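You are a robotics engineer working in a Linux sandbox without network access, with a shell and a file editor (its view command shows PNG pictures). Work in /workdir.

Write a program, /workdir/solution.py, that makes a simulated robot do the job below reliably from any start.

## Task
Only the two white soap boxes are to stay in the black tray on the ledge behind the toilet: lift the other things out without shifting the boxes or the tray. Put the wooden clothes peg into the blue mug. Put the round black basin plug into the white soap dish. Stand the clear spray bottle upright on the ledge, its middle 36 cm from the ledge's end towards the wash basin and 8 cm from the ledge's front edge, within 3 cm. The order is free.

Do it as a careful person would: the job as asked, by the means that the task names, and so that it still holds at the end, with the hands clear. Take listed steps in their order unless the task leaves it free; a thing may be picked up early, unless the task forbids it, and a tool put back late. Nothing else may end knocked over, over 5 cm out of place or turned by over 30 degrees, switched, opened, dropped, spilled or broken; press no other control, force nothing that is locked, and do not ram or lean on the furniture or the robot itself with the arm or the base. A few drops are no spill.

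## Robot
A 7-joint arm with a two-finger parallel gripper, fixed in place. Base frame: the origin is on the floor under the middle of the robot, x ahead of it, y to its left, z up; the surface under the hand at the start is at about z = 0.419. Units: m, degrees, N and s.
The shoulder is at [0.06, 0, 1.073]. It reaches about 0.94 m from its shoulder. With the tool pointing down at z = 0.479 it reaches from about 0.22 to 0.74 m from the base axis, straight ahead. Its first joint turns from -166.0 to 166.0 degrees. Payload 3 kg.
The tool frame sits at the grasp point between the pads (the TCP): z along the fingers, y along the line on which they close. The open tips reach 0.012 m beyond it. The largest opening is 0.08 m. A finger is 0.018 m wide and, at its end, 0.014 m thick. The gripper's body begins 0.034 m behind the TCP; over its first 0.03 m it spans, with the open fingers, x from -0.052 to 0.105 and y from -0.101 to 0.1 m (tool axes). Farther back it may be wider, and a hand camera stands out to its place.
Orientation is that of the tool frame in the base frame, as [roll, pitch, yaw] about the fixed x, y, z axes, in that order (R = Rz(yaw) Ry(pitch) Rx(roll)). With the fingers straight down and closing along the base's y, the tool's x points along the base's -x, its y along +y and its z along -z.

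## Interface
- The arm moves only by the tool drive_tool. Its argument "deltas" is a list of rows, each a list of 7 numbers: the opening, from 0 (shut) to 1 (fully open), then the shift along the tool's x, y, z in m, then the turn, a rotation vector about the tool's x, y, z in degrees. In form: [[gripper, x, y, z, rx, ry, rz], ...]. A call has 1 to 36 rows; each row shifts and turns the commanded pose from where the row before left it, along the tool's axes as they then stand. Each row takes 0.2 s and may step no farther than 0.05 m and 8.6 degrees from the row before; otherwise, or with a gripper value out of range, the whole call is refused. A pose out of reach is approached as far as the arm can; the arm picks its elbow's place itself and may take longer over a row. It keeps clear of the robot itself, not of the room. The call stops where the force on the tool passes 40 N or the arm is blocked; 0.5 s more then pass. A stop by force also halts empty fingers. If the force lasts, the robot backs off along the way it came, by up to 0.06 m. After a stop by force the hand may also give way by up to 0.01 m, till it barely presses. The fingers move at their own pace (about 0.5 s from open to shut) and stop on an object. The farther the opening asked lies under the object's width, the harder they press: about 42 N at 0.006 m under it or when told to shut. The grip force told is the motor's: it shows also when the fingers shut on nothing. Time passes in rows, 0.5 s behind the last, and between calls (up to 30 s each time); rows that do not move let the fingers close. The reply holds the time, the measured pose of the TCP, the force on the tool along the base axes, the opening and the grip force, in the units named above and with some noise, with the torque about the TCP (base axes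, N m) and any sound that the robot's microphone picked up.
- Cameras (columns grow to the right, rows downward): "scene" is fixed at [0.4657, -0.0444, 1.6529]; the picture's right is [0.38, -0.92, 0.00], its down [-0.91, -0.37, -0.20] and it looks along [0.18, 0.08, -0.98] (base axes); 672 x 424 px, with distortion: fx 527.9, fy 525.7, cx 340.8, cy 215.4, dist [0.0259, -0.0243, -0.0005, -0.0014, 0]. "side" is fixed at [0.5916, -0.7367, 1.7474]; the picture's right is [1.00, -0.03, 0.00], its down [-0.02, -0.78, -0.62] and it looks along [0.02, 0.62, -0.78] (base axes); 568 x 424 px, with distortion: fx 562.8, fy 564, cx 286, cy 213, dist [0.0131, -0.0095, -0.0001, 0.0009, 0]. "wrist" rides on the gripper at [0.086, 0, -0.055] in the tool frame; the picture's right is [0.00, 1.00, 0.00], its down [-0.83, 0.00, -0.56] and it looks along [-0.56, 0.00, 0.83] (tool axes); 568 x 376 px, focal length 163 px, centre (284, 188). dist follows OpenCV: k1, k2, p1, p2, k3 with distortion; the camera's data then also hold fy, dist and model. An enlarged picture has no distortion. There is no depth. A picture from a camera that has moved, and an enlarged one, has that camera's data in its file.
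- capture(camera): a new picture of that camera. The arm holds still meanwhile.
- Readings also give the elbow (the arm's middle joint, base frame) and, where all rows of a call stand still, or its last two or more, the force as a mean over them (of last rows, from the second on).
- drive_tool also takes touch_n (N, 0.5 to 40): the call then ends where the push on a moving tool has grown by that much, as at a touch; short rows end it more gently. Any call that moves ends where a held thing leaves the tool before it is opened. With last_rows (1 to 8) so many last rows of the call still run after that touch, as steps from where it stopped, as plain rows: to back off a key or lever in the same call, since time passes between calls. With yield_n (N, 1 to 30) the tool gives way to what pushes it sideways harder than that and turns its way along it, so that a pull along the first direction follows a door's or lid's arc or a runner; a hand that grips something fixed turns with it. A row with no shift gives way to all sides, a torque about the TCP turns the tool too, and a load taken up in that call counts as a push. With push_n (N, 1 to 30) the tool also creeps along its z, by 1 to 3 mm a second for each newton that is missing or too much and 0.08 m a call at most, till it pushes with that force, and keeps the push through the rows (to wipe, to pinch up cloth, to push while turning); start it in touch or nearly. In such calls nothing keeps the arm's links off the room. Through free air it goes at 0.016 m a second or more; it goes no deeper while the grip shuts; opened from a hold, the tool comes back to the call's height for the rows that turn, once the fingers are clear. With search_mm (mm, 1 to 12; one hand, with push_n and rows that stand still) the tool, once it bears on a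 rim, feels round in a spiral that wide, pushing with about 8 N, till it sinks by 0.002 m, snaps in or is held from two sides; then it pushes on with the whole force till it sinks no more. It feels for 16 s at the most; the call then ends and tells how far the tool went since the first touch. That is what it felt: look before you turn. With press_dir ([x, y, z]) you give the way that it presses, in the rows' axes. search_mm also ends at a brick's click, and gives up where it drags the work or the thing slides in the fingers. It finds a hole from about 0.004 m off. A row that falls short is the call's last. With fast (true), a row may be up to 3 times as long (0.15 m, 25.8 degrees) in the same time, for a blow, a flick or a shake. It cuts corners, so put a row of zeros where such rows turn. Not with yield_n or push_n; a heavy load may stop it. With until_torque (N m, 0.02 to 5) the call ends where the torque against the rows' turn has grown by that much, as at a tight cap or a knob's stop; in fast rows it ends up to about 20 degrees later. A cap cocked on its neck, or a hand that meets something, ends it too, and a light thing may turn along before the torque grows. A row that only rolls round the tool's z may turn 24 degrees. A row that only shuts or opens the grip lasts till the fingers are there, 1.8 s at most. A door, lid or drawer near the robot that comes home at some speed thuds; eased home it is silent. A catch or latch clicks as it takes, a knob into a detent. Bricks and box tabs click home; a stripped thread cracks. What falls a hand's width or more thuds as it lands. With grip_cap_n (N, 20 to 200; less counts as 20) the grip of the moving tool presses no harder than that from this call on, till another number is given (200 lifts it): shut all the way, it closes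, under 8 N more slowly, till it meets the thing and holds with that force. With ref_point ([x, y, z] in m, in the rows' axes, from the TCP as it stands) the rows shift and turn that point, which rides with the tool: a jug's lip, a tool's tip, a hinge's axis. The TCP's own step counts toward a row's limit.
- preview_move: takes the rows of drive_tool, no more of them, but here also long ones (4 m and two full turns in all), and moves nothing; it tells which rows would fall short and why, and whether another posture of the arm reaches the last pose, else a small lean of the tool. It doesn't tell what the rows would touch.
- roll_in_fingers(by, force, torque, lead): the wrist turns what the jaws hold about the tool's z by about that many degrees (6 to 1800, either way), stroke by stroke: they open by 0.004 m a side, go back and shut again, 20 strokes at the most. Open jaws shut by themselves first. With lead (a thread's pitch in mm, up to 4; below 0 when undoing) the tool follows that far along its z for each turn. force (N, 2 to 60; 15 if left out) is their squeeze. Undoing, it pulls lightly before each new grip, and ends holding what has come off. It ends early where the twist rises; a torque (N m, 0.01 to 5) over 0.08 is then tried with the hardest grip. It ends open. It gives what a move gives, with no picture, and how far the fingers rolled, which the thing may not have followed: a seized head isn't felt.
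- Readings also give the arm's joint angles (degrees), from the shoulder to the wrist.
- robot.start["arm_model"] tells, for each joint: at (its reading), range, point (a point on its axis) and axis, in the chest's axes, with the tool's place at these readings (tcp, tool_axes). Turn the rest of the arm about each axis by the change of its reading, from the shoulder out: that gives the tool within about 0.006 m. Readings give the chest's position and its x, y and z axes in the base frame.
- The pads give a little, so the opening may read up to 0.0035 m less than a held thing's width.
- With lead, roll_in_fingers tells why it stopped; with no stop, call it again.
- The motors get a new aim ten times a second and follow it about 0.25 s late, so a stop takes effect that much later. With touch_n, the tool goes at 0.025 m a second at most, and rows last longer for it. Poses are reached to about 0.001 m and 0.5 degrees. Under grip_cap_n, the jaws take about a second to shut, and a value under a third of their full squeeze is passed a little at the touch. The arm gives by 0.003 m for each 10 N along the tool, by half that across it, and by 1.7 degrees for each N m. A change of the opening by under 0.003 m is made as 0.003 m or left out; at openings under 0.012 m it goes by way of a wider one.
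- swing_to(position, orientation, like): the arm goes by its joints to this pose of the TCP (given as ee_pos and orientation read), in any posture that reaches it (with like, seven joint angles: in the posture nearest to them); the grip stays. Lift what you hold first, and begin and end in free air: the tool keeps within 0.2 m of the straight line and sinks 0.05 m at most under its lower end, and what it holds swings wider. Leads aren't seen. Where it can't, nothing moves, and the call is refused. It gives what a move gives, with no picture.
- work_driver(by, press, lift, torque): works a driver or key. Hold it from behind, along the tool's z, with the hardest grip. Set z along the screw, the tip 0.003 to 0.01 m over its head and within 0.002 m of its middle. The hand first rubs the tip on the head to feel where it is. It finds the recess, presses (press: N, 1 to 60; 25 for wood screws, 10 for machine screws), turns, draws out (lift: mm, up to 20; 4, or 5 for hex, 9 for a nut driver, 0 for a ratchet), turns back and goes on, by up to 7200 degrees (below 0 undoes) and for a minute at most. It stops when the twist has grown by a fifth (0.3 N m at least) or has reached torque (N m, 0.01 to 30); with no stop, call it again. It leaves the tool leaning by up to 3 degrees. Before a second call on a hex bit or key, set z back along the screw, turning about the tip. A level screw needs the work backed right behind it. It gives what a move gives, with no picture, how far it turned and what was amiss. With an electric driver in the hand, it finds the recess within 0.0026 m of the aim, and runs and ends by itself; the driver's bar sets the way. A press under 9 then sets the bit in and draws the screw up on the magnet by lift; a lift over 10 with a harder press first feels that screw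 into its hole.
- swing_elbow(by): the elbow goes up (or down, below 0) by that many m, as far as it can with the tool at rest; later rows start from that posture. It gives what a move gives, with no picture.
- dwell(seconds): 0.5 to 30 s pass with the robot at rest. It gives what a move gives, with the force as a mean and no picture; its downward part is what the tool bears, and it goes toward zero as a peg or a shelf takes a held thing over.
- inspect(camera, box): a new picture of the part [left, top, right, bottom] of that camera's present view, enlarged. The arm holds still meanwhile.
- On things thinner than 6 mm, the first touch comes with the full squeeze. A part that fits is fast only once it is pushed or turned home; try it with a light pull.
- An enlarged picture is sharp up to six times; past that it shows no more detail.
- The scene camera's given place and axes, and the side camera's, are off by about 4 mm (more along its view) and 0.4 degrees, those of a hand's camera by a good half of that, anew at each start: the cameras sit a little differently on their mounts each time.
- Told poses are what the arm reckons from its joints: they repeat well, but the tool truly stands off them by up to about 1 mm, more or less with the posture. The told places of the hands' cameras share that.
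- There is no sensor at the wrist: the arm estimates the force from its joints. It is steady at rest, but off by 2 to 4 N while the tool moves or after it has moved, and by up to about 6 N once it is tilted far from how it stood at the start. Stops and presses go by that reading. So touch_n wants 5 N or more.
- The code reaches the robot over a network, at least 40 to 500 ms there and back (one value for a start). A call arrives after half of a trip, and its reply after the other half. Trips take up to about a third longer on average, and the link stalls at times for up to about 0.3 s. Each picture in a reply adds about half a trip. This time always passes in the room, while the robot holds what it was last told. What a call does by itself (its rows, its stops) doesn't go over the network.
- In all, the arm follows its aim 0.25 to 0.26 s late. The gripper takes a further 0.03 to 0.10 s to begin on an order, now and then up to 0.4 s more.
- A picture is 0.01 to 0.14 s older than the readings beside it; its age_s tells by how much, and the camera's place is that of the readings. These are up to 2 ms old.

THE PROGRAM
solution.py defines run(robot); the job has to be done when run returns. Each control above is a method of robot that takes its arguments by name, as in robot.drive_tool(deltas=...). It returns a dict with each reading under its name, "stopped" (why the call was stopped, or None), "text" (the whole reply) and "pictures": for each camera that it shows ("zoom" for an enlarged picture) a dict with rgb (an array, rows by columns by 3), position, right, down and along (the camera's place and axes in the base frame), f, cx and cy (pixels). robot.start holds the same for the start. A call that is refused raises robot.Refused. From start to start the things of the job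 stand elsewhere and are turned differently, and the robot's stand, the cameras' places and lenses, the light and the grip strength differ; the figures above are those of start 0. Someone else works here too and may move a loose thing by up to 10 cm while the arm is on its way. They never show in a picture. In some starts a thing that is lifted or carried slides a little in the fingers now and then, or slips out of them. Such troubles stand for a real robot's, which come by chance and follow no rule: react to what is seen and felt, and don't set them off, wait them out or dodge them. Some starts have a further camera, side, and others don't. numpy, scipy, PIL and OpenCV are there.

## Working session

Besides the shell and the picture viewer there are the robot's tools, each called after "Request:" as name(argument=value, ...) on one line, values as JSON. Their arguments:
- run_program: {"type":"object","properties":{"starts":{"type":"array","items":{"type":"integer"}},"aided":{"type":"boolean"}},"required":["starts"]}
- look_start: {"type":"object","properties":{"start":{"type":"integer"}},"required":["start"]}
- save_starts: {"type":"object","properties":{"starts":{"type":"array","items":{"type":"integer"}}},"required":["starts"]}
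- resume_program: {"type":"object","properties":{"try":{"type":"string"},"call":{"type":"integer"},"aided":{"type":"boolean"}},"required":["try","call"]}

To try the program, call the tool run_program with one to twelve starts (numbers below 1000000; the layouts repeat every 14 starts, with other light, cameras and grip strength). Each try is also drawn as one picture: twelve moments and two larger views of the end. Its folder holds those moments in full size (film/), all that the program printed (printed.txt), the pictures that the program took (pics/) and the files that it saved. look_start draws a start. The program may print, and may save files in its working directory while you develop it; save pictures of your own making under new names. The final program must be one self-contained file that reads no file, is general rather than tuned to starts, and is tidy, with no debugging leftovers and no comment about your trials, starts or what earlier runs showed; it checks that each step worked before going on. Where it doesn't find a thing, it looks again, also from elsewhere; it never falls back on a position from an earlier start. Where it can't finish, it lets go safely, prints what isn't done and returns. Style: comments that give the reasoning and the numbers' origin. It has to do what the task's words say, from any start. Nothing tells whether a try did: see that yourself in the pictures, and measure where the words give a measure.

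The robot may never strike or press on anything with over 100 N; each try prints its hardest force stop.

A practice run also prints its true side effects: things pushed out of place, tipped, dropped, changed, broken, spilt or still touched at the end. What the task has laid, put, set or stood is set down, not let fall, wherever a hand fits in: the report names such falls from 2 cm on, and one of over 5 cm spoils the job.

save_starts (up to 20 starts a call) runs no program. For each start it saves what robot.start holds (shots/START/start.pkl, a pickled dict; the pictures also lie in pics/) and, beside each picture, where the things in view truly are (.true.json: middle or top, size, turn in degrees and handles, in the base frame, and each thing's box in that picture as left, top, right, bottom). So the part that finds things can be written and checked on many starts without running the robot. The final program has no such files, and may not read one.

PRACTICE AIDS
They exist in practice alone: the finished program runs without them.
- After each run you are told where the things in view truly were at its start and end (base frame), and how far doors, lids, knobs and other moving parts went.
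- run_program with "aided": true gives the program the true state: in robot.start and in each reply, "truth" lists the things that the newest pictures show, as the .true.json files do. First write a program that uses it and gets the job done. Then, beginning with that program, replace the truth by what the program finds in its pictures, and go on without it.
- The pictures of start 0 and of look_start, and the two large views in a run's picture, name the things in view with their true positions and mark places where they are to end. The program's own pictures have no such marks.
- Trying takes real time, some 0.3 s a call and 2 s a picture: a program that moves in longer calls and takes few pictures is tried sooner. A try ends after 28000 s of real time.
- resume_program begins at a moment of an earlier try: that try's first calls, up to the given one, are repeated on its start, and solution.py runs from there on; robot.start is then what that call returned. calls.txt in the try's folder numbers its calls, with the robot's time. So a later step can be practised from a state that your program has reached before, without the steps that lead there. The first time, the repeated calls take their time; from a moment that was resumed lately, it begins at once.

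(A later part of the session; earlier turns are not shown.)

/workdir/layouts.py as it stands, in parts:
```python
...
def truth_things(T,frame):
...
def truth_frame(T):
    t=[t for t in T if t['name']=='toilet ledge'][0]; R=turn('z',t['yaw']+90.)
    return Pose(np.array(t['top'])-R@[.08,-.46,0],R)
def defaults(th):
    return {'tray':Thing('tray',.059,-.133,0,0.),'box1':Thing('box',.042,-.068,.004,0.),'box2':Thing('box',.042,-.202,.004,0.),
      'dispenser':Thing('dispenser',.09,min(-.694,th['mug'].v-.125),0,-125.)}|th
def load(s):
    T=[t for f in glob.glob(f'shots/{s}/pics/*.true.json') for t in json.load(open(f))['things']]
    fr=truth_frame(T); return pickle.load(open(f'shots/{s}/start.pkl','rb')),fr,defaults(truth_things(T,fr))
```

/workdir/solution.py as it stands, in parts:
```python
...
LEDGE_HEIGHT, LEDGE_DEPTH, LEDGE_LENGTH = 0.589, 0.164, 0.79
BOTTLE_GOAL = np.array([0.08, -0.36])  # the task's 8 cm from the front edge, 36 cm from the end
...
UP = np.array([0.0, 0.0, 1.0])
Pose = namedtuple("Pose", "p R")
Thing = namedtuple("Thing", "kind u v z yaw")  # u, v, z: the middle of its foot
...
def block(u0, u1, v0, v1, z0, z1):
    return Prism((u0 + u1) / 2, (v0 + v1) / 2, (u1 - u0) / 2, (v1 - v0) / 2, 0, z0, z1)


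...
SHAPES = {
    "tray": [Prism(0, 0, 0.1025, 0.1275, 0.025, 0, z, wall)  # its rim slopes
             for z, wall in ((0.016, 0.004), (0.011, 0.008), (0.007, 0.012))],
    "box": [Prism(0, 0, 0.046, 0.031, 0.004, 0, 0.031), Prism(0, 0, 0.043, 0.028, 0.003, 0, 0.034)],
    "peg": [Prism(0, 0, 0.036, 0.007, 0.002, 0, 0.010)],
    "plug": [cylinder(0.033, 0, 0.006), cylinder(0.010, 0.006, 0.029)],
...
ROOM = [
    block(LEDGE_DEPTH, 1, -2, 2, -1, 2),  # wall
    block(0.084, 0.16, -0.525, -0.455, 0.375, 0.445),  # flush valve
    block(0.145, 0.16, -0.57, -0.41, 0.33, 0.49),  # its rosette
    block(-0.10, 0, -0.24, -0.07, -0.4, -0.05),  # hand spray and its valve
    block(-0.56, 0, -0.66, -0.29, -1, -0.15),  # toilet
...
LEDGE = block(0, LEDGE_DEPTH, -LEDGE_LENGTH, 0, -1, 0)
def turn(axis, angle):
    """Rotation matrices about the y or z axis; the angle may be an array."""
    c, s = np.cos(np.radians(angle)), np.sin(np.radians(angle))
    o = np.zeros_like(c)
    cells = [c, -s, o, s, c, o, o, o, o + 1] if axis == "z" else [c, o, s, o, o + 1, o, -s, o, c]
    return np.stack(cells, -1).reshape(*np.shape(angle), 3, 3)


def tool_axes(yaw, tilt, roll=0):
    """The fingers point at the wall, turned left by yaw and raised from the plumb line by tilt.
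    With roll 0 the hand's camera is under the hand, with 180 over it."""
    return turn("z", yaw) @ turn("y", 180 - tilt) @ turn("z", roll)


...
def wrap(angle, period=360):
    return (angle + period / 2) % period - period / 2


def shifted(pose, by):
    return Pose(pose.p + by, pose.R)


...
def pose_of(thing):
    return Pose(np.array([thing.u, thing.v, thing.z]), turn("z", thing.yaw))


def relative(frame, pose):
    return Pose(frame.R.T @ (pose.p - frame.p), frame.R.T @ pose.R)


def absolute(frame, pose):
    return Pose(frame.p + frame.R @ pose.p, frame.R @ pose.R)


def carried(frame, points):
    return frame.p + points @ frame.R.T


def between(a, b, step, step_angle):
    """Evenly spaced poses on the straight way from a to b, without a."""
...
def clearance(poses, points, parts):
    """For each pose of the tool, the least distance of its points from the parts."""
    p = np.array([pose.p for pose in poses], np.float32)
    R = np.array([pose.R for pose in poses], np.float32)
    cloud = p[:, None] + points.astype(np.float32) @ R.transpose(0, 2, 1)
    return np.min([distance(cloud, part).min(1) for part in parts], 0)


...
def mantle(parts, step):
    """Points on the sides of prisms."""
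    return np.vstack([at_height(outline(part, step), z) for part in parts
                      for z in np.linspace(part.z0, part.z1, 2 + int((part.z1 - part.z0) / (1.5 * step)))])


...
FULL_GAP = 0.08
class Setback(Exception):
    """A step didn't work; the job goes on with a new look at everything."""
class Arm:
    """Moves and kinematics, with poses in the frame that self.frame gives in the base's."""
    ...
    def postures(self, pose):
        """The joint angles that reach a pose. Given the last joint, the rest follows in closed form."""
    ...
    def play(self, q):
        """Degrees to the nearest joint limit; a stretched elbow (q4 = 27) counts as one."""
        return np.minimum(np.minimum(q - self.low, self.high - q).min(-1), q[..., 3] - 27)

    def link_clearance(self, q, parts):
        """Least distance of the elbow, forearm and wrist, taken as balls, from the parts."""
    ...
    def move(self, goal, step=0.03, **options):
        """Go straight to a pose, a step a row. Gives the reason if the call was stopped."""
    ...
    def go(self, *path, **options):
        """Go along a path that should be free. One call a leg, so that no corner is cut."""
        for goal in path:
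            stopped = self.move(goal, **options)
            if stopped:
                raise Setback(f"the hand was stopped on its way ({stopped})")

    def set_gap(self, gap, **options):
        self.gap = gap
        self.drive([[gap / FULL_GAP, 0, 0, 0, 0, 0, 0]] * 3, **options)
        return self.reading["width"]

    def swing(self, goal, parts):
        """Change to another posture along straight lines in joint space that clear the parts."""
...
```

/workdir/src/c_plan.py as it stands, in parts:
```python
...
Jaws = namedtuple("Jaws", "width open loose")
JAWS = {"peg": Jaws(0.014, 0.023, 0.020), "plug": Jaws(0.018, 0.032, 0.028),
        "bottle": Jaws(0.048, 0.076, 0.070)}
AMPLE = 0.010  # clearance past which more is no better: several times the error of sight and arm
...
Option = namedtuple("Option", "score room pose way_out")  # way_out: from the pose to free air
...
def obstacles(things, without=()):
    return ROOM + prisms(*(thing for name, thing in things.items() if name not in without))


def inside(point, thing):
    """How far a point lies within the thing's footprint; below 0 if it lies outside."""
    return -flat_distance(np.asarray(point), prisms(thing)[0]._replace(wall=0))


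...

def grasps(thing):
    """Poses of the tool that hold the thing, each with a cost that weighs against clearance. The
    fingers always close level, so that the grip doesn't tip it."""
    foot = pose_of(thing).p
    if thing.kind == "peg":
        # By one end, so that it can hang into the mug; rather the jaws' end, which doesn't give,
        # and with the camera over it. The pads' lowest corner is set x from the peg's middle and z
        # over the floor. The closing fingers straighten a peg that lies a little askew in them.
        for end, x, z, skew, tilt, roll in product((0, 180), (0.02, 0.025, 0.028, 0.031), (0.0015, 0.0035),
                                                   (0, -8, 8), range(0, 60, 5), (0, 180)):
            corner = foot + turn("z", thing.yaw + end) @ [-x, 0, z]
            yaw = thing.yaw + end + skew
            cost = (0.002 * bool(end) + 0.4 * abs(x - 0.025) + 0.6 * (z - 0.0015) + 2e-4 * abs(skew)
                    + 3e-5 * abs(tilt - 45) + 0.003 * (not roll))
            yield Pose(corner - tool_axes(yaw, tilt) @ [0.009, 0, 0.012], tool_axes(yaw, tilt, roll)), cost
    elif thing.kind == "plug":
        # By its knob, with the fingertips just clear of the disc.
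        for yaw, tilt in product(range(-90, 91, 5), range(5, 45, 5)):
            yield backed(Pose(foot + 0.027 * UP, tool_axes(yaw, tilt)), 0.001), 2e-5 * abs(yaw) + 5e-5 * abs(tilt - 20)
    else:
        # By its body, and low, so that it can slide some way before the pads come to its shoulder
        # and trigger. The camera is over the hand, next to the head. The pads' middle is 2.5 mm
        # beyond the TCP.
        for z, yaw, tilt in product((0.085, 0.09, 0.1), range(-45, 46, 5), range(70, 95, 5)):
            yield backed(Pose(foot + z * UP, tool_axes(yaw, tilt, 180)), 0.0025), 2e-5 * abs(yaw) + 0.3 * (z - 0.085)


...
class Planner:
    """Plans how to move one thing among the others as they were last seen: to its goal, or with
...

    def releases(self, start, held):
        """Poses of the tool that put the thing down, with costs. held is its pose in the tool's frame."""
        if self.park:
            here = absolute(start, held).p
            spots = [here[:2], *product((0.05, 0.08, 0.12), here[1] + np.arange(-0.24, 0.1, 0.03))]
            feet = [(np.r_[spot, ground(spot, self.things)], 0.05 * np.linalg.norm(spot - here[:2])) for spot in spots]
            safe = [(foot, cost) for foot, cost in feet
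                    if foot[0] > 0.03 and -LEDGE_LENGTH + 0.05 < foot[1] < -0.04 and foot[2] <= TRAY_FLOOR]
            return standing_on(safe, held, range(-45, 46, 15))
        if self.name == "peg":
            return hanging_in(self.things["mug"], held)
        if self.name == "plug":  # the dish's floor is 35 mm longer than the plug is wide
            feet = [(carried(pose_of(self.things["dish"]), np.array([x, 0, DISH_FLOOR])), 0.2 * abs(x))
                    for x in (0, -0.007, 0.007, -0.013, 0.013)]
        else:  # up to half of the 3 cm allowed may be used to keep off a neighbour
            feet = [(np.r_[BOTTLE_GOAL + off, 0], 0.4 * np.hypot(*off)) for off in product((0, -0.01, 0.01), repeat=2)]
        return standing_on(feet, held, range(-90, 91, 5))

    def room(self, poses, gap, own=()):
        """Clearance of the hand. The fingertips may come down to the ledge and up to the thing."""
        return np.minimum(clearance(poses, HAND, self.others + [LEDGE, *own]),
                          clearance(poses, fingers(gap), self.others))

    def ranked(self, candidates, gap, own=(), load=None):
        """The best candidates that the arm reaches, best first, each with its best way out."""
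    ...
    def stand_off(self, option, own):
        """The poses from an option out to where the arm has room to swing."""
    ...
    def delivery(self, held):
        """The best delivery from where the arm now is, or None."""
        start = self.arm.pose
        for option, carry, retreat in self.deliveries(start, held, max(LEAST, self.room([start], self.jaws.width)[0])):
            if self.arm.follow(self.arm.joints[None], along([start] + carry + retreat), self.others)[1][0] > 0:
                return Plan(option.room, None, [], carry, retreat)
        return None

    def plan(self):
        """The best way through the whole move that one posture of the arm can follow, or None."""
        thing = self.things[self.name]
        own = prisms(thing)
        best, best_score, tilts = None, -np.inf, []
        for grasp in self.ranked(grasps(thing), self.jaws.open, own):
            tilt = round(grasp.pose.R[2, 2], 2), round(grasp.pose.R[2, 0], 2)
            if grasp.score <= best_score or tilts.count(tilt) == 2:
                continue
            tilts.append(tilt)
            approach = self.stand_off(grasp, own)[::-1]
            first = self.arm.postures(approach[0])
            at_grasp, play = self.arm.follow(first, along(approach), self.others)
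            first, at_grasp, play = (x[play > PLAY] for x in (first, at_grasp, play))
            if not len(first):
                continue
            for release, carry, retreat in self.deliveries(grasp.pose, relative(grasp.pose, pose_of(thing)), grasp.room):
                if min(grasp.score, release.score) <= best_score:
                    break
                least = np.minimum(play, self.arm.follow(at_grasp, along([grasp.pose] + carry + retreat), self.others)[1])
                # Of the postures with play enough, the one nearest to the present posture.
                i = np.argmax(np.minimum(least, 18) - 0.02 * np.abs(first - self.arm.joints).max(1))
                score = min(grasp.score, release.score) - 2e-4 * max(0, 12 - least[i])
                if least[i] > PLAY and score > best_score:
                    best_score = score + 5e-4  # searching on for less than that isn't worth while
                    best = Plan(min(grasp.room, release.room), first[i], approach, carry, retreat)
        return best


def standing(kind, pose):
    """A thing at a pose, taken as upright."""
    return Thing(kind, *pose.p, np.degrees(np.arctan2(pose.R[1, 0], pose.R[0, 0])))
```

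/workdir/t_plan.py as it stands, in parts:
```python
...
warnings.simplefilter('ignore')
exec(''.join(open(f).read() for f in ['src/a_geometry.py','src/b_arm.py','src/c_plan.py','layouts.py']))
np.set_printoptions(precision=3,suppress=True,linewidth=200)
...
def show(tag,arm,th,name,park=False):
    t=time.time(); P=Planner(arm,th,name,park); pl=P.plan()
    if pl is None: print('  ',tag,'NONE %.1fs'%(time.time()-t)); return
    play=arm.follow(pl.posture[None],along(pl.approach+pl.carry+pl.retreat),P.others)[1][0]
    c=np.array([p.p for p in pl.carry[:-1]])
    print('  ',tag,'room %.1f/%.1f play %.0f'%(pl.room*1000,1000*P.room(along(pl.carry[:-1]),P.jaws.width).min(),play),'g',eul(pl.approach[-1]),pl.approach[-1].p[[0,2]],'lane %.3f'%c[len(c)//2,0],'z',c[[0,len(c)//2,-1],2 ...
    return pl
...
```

```bash
cd /workdir; python - <<'E'
s=open('src/c_plan.py').read()
old=s[s.index("def grasps(thing):"):s.index("    elif thing.kind == \"plug\":\n        # By its knob")]
new='''def tips_at(point, yaw, tilt, roll):
    """The pose of the tool that has the fingertips' lowest edge at the point."""
    return Pose(point - tool_axes(yaw, tilt) @ [0.009, 0, 0.012], tool_axes(yaw, tilt, roll))


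def grasps(thing):
    """Poses of the tool that hold the thing, each with a cost that weighs against clearance. The
    fingers always close level, so that the grip doesn't tip it."""
    foot = pose_of(thing).p
    if thing.kind == "peg":
        # By one end, so that it can hang into the mug; rather the jaws' end, which doesn't give,
        # and with the camera over it. The tips come x from the peg's middle and z over the floor.
        # The closing fingers straighten a peg that lies a little askew in them.
        for end, x, z, skew, tilt, roll in product((0, 180), (0.02, 0.025, 0.028), (0.0015, 0.0035),
                                                   (0, -7, 7), range(0, 60, 5), (0, 180)):
            cost = (0.002 * bool(end) + 0.4 * abs(x - 0.025) + 0.6 * (z - 0.0015) + 3e-4 * abs(skew)
                    + 3e-5 * abs(tilt - 45) + 0.003 * (not roll))
            yield tips_at(foot + turn("z", thing.yaw + end) @ [-x, 0, z], thing.yaw + end + skew, tilt, roll), cost
'''
s=s.replace(old,new)
s=s.replace('''    def releases(self, start, held):''','''    def grasps(self):
        return grasps(self.things[self.name])

    def releases(self, start, held):''')
s=s.replace("self.ranked(grasps(thing), self.jaws.open, own)","self.ranked(self.grasps(), self.jaws.open, own)")
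s=s.replace('''def standing(kind, pose):''','''class Dragger(Planner):
    """The fingers don't fit round a peg that lies close beside something. Then their shut tips
    press on it and draw it to where they do: rubber holds better on it than its floor does."""

    def __init__(self, arm, things):
        super().__init__(arm, things, "peg")
        self.jaws = Jaws(0, 0, 0)

    def grasps(self):
        # The tips are 28 mm wide together, so they may stand off to one side. 1.5 mm into the
        # peg's top makes about 5 N.
        for x, y, yaw, tilt in product((-0.02, 0, 0.02), (0, -0.006, 0.006, -0.011, 0.011), range(-30, 31, 10), (10, 20, 30)):
            point = carried(pose_of(self.things["peg"]), np.array([x, 0, 0.0085])) + turn("z", yaw) @ [0, y, 0]
            yield tips_at(point, yaw, tilt, 180), 0.05 * abs(x) + 0.3 * abs(y) + 2e-5 * abs(yaw)

    def deliveries(self, start, held, room):
        peg = self.things["peg"]
        askew = wrap(peg.yaw, 180)
        turns = np.clip([-askew, -askew / 2], -35, 35)  # towards lying square to the wall
        moves = list(product(np.arange(-0.032, 0.02, 0.004), np.arange(-0.028, 0.03, 0.004), turns))
        pegs = [peg._replace(u=peg.u + du, v=peg.v + dv, yaw=peg.yaw + by) for du, dv, by in moves]
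        then = self.room([tips_at(pose_of(p).p + turn("z", wrap(p.yaw, 180)) @ [-0.025, 0, 0.0015], wrap(p.yaw, 180), 30, 180)
                          for p in pegs], JAWS["peg"].open)
        ends = [(absolute(pose_of(p), relative(held, Pose(np.zeros(3), np.eye(3)))),
                 AMPLE - min(free, AMPLE) + 0.05 * np.hypot(du, dv) + 1e-4 * abs(askew + by))
                for p, free, (du, dv, by) in zip(pegs, then, moves) if p.u > 0.005]
        for option in self.ranked(ends, 0, load=carried(held, self.body)):
            yield option, [option.pose], self.stand_off(option, [])[1:]


def standing(kind, pose):''')
open('src/c_plan.py','w').write(s)
E
cat > src/d_see.py <<'E'


# ------------------------------------------------------------------------------------------------
# Seeing
# ------------------------------------------------------------------------------------------------

class Picture:
    """A picture with its camera's pose in the ledge's frame."""

    def __init__(self, data, frame, correction=0):
        self.data = data
        self.height, self.width = data["rgb"].shape[:2]
        self.camera = shifted(relative(frame, camera_pose(data)), correction)

    def project(self, points):
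        """Columns and rows at which the points show."""
        seen = (points - self.camera.p.astype(points.dtype)) @ self.camera.R.astype(points.dtype)
        depth = np.maximum(seen[..., 2], 0.004)
        x, y = seen[..., 0] / depth, seen[..., 1] / depth
        if self.data.get("dist") is not None:
            k1, k2, p1, p2, k3 = map(float, self.data["dist"])
            r2 = np.minimum(x * x + y * y, 1.5)  # the polynomial means nothing far outside the picture
            gain = 1 + r2 * (k1 + r2 * (k2 + r2 * k3))
            x, y = x * gain + 2 * p1 * x * y + p2 * (r2 + 2 * x * x), y * gain + p1 * (r2 + 2 * y * y) + 2 * p2 * x * y
        f = self.data["f"]
        return np.stack([f * x + self.data["cx"], self.data.get("fy", f) * y + self.data["cy"]], -1)


def camera_pose(data):
    return Pose(np.array(data["position"]), np.array([data["right"], data["down"], data["along"]]).T)


class Eyes:
    def __init__(self, robot, arm):
        self.robot, self.arm = robot, arm
        self.wide = robot.start["pictures"]["wrist"]
        self.mount = relative(arm.pose, camera_pose(self.wide))
        self.correction = np.zeros(3)

    def take(self, points=None):
        """A picture from the hand's camera, enlarged to the points if any are given."""
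        tool = self.arm.pose
        if points is None:
            data = self.robot.capture(camera="wrist")["pictures"]["wrist"]
        else:
            whole = Picture(self.wide, self.arm.frame)
            whole.camera = absolute(tool, self.mount)
            size = np.array([whole.width, whole.height])
            pixels = np.clip(whole.project(points), 0, size)
            low, high = pixels.min(0), pixels.max(0)
            half = size / 2 * np.clip(((high - low) / size).max(), 1 / 6, 1)  # it is sharp up to six times
            middle = np.clip((low + high) / 2, half, size - half)
            box = np.r_[middle - half, middle + half].round().astype(int).tolist()
            data = self.robot.inspect(camera="wrist", box=box)["pictures"]["zoom"]
        return Picture(data, self.arm.frame, tool.R @ self.correction)


def around(kind, pose, margin):
    """Points that take in a thing at a pose, with a margin."""
    return (carried(pose, mantle(SHAPES[kind], 0.03))[:, None] + margin * np.vstack([np.eye(3), -np.eye(3)])).reshape(-1, 3)
E
cat > src/e_job.py <<'E'


# ------------------------------------------------------------------------------------------------
# The job
# ------------------------------------------------------------------------------------------------

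TOUCH = 7  # N; the force reading is off by up to 4 N while the arm moves
GOOD = 0.003  # clearance with which a plan is taken without looking for another
ROUNDS = 14  # three moves, and setbacks to spare

# Stretches of the ledge (from v to v) that one look from above takes in. Tilted by 34 degrees, the
# hand has its camera looking straight down, and the arm leans away from the wall.
STRETCHES = [(-LEDGE_LENGTH, -0.27), (-0.33, 0.03)]
UNSEEN = block(-0.06, LEDGE_DEPTH, -LEDGE_LENGTH, 0.02, 0, 0.22)  # all that may stand on the ledge


class Job:
    def __init__(self, robot):
        self.arm = Arm(robot)
        self.eyes = Eyes(robot, self.arm)
        self.things = {}

    def solids(self):
        return (obstacles(self.things) if self.things else ROOM + [UNSEEN]) + [LEDGE]

    def take_view(self, v, u=-0.01, z=0.29):
        """Bring the hand's camera over the ledge."""
        pose = Pose(np.array([u, v, z]), tool_axes(0, 34, 180))
        q = self.arm.postures(pose)
        q = q[self.arm.link_clearance(q, self.solids()) > 0.03]
        if not len(q):
            raise Setback("a viewpoint is out of reach")
        best = np.argmax(np.minimum(self.arm.play(q), 25) - 0.1 * np.abs(q - self.arm.joints).max(1))
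        self.arm.swing(q[best], self.solids())

    def survey(self):
        self.arm.set_gap(FULL_GAP)
        pictures = []
        for v0, v1 in STRETCHES:
            self.take_view((v0 + v1) / 2 + 0.02)
            pictures.append(self.eyes.take(mantle([block(-0.05, LEDGE_DEPTH, v0, v1, 0, 0.1)], 0.1)))
        self.things = self.eyes.find(pictures, self.things)

    def pending(self):
        """The things that aren't where they belong, in the order that leaves the most room: the
        plug has to be gone before the bottle can pass behind the boxes."""
        peg, plug, bottle = (pose_of(self.things[name]).p for name in ("peg", "plug", "bottle"))
        done = {"peg": inside(peg, self.things["mug"]) > 0, "plug": inside(plug, self.things["dish"]) > 0.028,
                "bottle": np.linalg.norm(bottle[:2] - BOTTLE_GOAL) < 0.022}
        return [name for name in done if not done[name]]

    def choose(self, pending):
        """The first move with clearance enough; failing that, the one with the most."""
        planners = [Planner(self.arm, self.things, name) for name in pending]
        if "peg" in pending:
            planners.insert(1, Dragger(self.arm, self.things))
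        found = []
        for planner in planners:
            plan = planner.plan()
            if plan:
                found.append((planner, plan))
                if plan.room >= GOOD:
                    break
        if not found:
            raise Setback("there is no free way to move anything")
        return max(found, key=lambda pair: pair[1].room)

    def reach(self, planner, plan):
        """Go in to a thing in short steps, with a look after each, since it may be moved at any time.
        Gives its last seen pose and the way that the hand came."""
        arm, planned = self.arm, self.things[planner.name]
        arm.swing(plan.posture, self.solids())
        arm.set_gap(planner.jaws.open)
        far, near, grasp = plan.approach
        way = [far]
        arm.go(far)
        try:
            for pose in between(far, near, 0.04, 90) + between(near, grasp, 0.014, 90) + [None]:
                seen = self.eyes.track(planner.name, self.things)
                if seen is None or apart(seen, planned) > 0.005:
                    raise Setback(f"the {planner.name} isn't where it was")
                if pose:
                    way.append(shifted(pose, pose_of(seen).p - pose_of(planned).p))
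                    stopped = arm.move(way[-1], touch_n=TOUCH)
                    if stopped and np.linalg.norm(arm.pose.p - grasp.p) > 0.003:
                        raise Setback(f"the hand met something on its way to the {planner.name}")
        except Setback:
            arm.go(*way[-2::-1])
            raise
        return seen, way

    def drag(self, planner, plan):
        self.reach(planner, plan)
        self.arm.move(shifted(plan.carry[0], self.arm.pose.p - plan.approach[-1].p), step=0.003, touch_n=2 * TOUCH)
        self.arm.go(*plan.retreat)

    def transfer(self, planner, plan):
        arm, name, jaws = self.arm, planner.name, planner.jaws
        seen, way = self.reach(planner, plan)
        # The pads give, and the plug's knob sinks into them: the opening reads up to 7 mm less.
        if not -0.008 < arm.set_gap(0) - jaws.width < 0.003:
            arm.set_gap(jaws.open)
            arm.go(*way[::-1])
            raise Setback(f"the fingers missed the {name}")
        held = relative(arm.pose, pose_of(seen))
        held = self.eyes.hold(name, held) or held
        park = False
        for _ in range(8):
            held, trouble = self.carry(name, held, plan)
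            if not trouble:
                return
            print(f"Carrying the {name}: {trouble}.")
            if held is None:
                break
            # Pads within 1 cm of the bottle's shoulder call for a new grip.
            park = park or (name == "bottle" and relative(held, Pose(np.zeros(3), np.eye(3))).p[2] > 0.108)
            plan = (None if park else Planner(arm, self.things, name).delivery(held)) \
                or Planner(arm, self.things, name, park=True).delivery(held)
            if plan is None:
                break
        self.let_go(name, held)
        raise Setback(f"the {name} has to be taken up again")

    def carry(self, name, held, plan):
        """Carry and put down, watching the hold. Gives the hold (None if it is lost) and what went
        wrong, if anything."""
        arm, jaws = self.arm, JAWS[name]
        *route, release = plan.carry
        above = route[-1]
        route = between(arm.pose, route[0], 0.02, 90) + route[1:] + between(above, release, 0.03, 90)[:-1]
        goal = {"peg": "mug", "plug": "dish"}.get(name)
        # The bottle passes low, so a slide has to be seen within a step. The others have more room.
        looks = range(len(route) - 1, -1, -1 if name == "bottle" else -3)
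        for i, pose in enumerate(route):
            stopped = arm.move(pose, step=0.008)
            if arm.reading["width"] < jaws.width - 0.009:
                return None, "it slipped out"
            if stopped or i in looks:
                seen = self.eyes.hold(name, held)
                if seen is None:
                    return held, "it can't be seen in the fingers"
                if stopped or drift(name, held, seen) > 0.004:
                    return seen, "it slid in the fingers"
            if goal and i in looks and np.linalg.norm(pose.p - above.p) < 0.04:
                seen = self.eyes.track(goal, self.things)
                if seen is None or apart(seen, self.things[goal]) > 0.005:
                    return held, f"the {goal} isn't where it was"
        # Down till it stands: 1.5 mm more make about 5 N. The peg hangs free in the mug.
        arm.move(shifted(release, -0.0015 * UP * (name != "peg")), step=0.005, touch_n=TOUCH)
        if arm.pose.p[2] - release.p[2] > 0.006:
            return held, "it met something on the way down"
        arm.set_gap(jaws.loose)
        arm.go(*plan.retreat, step=0.015)
        return held, None

    def let_go(self, name, held):
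        """Lower what is still held till it bears, open and back away."""
        arm = self.arm
        if held is not None:
            arm.move(shifted(arm.pose, -carried(absolute(arm.pose, held), mantle(SHAPES[name], 0.01))[:, 2].min() * UP),
                     step=0.005, touch_n=TOUCH)
        arm.set_gap(JAWS[name].loose)
        planner = Planner(arm, self.things, name)
        way_out = -0.055 * arm.pose.R[:, 2] if name == "bottle" else 0.05 * UP
        arm.go(*planner.stand_off(Option(0, AMPLE, arm.pose, way_out), [])[1:], step=0.015)

    def run(self):
        self.arm.frame = self.eyes.find_ledge()
        self.take_view(-0.3)
        self.eyes.take()
        for _ in range(ROUNDS):
            try:
                self.survey()
                pending = self.pending()
                if not pending:
                    return
                planner, plan = self.choose(pending)
                print(type(planner).__name__, planner.name, 'room %.1f' % (plan.room * 1000), eul(plan.approach[-1]), eul(plan.carry[-1]))
                (self.drag if isinstance(planner, Dragger) else self.transfer)(planner, plan)
            except Setback as setback:
                print(f"Setback: {setback}.")


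def drift(kind, a, b):
    """How far any part of a thing moves between two of its poses."""
    body = mantle(SHAPES[kind], 0.03)
    return np.linalg.norm(carried(a, body) - carried(b, body), axis=1).max()


def apart(a, b):
    return drift(a.kind, pose_of(a), pose_of(b))


def run(robot):
    Job(robot).run()
E
cat > dev_truth.py <<'E'

import sys,warnings,time
warnings.simplefilter('ignore')
def eul(p):
    a=Rotation.from_matrix(p.R).as_euler('ZYZ',degrees=True); return '(%.0f,%.0f,%.0f)'%(a[0],180-a[1],a[2])
np.set_printoptions(precision=4,suppress=True,linewidth=200)
NAMES={'peg':'clothes peg','plug':'basin plug','bottle':'plain spray bottle'}
class Logged:
    def __init__(s,robot):
        s.r=robot; s.start=robot.start; s.Refused=robot.Refused; s.last={}; s.now={}; s.T=[]; s.frame=None; s.n=0; s.ee=robot.start['ee_pos']; s.grip=0
        s.note('start',robot.start)
    def note(s,name,rep):
        T=rep.get('truth')
        if rep.get('stopped'): print('  [%d %s] stopped:'%(s.n,name),rep['stopped'][:70])
        if 'ee_pos' in rep: s.ee=rep['ee_pos']; s.grip=rep['grip_force']
        if not T: return
        s.T=T
        if s.frame is None:
            if not any(t['name']=='toilet ledge' for t in T): return
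            s.frame=truth_frame(T)
        ee=s.frame.R.T@(np.array(s.ee)-s.frame.p)
        for k,t in truth_things(T,s.frame).items():
            o=s.last.get(k); s.now[k]=t
            if o is None or np.abs(np.subtract(t[1:4],o[1:4])).max()>.0021 or abs(wrap(t.yaw-o.yaw))>3:
                if o is not None and not (k in NAMES and s.grip>5 and np.linalg.norm(ee-t[1:4])<(.16 if k=='bottle' else .08)): print('  [%d %s t=%s] TRUTH %s'%(s.n,name,rep.get('time'),k),np.round(o[1:],3),'->',np.round(t[1:],3),'tcp',ee.round(3))
                s.last[k]=t
    def __getattr__(s,name):
        f=getattr(s.r,name)
        def g(**k):
            s.n+=1; rep=f(**k); s.note(name,rep); return rep
        return g
RealEyes=Eyes
class Saving(RealEyes):
    tag=''; extra=None
    def take(s,points=None):
        p=super().take(points); d=dict(p.data); d['rgb']=cv2.imencode('.png',d['rgb'])[1]
        pickle.dump(dict(data=d,tag=s.tag,extra=s.extra,T=s.robot.T,now={k:tuple(v) for k,v in s.robot.now.items()},frame=tuple(s.arm.frame),tframe=s.robot.frame and tuple(s.robot.frame),reading={k:s.arm.reading[k] for k in('ee_pos','orientation','width','joint angles','time')},gap=s.arm.gap),open('c%03d.pkl'%s.robot.n,'wb'))
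        s.tag=''; s.extra=None
        return p
class TruthEyes(Saving):
    def find_ledge(s): return s.robot.frame
    def find(s,pictures,known):
        s.robot.capture(camera='scene'); return defaults(s.robot.now)
    def track(s,name,things):
        s.tag='track '+name; s.take(around(things[name].kind,pose_of(things[name]),.015)); return s.robot.now[name]
    def hold(s,name,held):
        s.tag='hold '+name; s.extra=tuple(held); tool=s.arm.pose; s.take(around(name,absolute(tool,held),.012))
        t=[t for t in s.robot.T if t['name']==NAMES[name]]
        if not t: return held
        c=relative(tool,relative(s.arm.frame,Pose(np.array(t[0]['centre']),np.eye(3)))).p
        d=c-carried(held,np.array({'peg':[0,-.004,.005],'plug':[0,0,.015],'bottle':[0,0,.082]}[name]))
        return shifted(held,d*[1,0,1]) if np.linalg.norm(d)>.0025 else held
E
cat > dev_run.py <<'E'

Eyes=TruthEyes if MODE=='truth' else Saving
def run(robot):
    sys.stdout=open('log.txt','w',buffering=1); t=time.time()
    st=dict(robot.start); pickle.dump(st,open('start.pkl','wb'))
    Job(Logged(robot)).run(); print('real time %.0f cpu %.0f'%(time.time()-t,time.process_time()))
E
cat > build.sh <<'E'
#!/bin/sh
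cd /workdir
case "$1" in
truth|log) (cat src/*.py layouts.py; echo "MODE='$1'"; cat dev_truth.py dev_run.py) > solution.py;;
*) cat src/*.py > solution.py;;
esac
E
./build.sh truth; cat > t_dbg.py <<'E'
import sys
a=sys.argv[1:]; sys.argv=sys.argv[:1]
exec(open('t_plan.py').read())
rng=np.random.default_rng(1)
for s in map(int,a):
    st,fr,th=load(s); arm=Arm(types.SimpleNamespace(start=st)); arm.frame=fr
    oth=obstacles(th,['peg']); body=mantle(SHAPES['peg'],.004); n=0
    while n<8:
        p=Thing('peg',rng.uniform(0,.05),rng.uniform(-.165,-.105),.004,rng.uniform(-25,25))
        if n==6: p=Thing('peg',.1,-.33,0,80.)
        if n==7: p=Thing('peg',.12,-.33,0,170.)
        c=clearance([pose_of(p)],body,oth)[0]
        if c<.001 or np.hypot(p.u-.032,p.v+.135)<.012: continue
        n+=1; t=time.time()
        pl=Dragger(arm,th|{'peg':p}).plan()
        if pl is None: print(s,np.round(p[1:],3),'NONE'); continue
        q=standing('peg',absolute(pl.carry[0],relative(pl.approach[-1],pose_of(p)))); t=time.time()-t
        p2=Planner(arm,th|{'peg':q},'peg').plan()
        print(s,np.round(p[1:],3),'gap %.0f'%(c*1000),'room %.1f %s'%(pl.room*1000,eul(pl.approach[-1])),np.round(q[1:],3),p2 and round(p2.room*1000,1),'%.1fs'%t)
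E
python t_dbg.py 0 & python t_dbg.py 12 > /tmp/o12; wait; cat /tmp/o12
```

```text
0 [ 0.016 -0.118  0.004 -9.84 ] gap 9 room 6.6 (10,10,180) [ 0.012 -0.134  0.004 -0.   ] 7.5 2.4s
0 [ 0.023 -0.157  0.004 -4.844] gap 4 room 8.9 (-10,30,180) [ 0.015 -0.137  0.004  0.   ] 7.5 0.6s
0 [ 0.01  -0.149  0.004 12.518] gap 6 room 9.7 (0,10,180) [ 0.014 -0.137  0.004  0.   ] 7.5 2.6s
0 [ 0.014 -0.136  0.004 24.037] gap 11 room 9.5 (0,10,180) [ 0.014 -0.136  0.004 -0.   ] 6.6 2.3s
0 [ 0.014 -0.155  0.004 23.496] gap 2 room 5.3 (0,10,180) [ 0.01  -0.135  0.004  0.   ] 6.5 2.3s
0 [ 0.026 -0.158  0.004  6.174] gap 3 room 5.3 (-10,20,180) [ 0.01  -0.138  0.004 -0.   ] 7.7 1.2s
0 [ 0.1  -0.33  0.   80.  ] gap 33 room 10.2 (-30,30,180) [ 0.08  -0.322  0.    45.   ] 7.5 0.9s
0 [  0.12  -0.33   0.   170.  ] gap 8 room 9.0 (30,30,180) [  0.112  -0.346   0.    180.   ] 8.5 0.8s
12 [ 0.016 -0.118  0.004 -9.84 ] gap 8 room 5.6 (0,10,180) [ 0.008 -0.134  0.004 -0.   ] 8.4 2.4s
12 [ 0.023 -0.157  0.004 -4.844] gap 4 room 7.8 (-10,30,180) [ 0.011 -0.137  0.004  0.   ] 8.4 0.7s
12 [ 0.01  -0.149  0.004 12.518] gap 8 room 10.9 (0,10,180) [ 0.014 -0.137  0.004  0.   ] 8.1 2.2s
12 [ 0.014 -0.136  0.004 24.037] gap 12 room 7.1 (0,30,180) [ 0.01  -0.136  0.004 -0.   ] 8.4 2.3s
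12 [ 0.014 -0.155  0.004 23.496] gap 2 room 7.0 (0,10,180) [ 0.01  -0.135  0.004  0.   ] 8.4 1.5s
12 [ 0.026 -0.158  0.004  6.174] gap 3 room 6.1 (-10,20,180) [ 0.01  -0.138  0.004 -0.   ] 7.5 0.5s
12 [ 0.1  -0.33  0.   80.  ] gap 33 room 10.2 (-30,30,180) [ 0.08  -0.322  0.    45.   ] 7.2 0.6s
12 [  0.12  -0.33   0.   170.  ] gap 8 room 9.0 (30,30,180) [  0.112  -0.346   0.    180.   ] 8.9 0.4s
```

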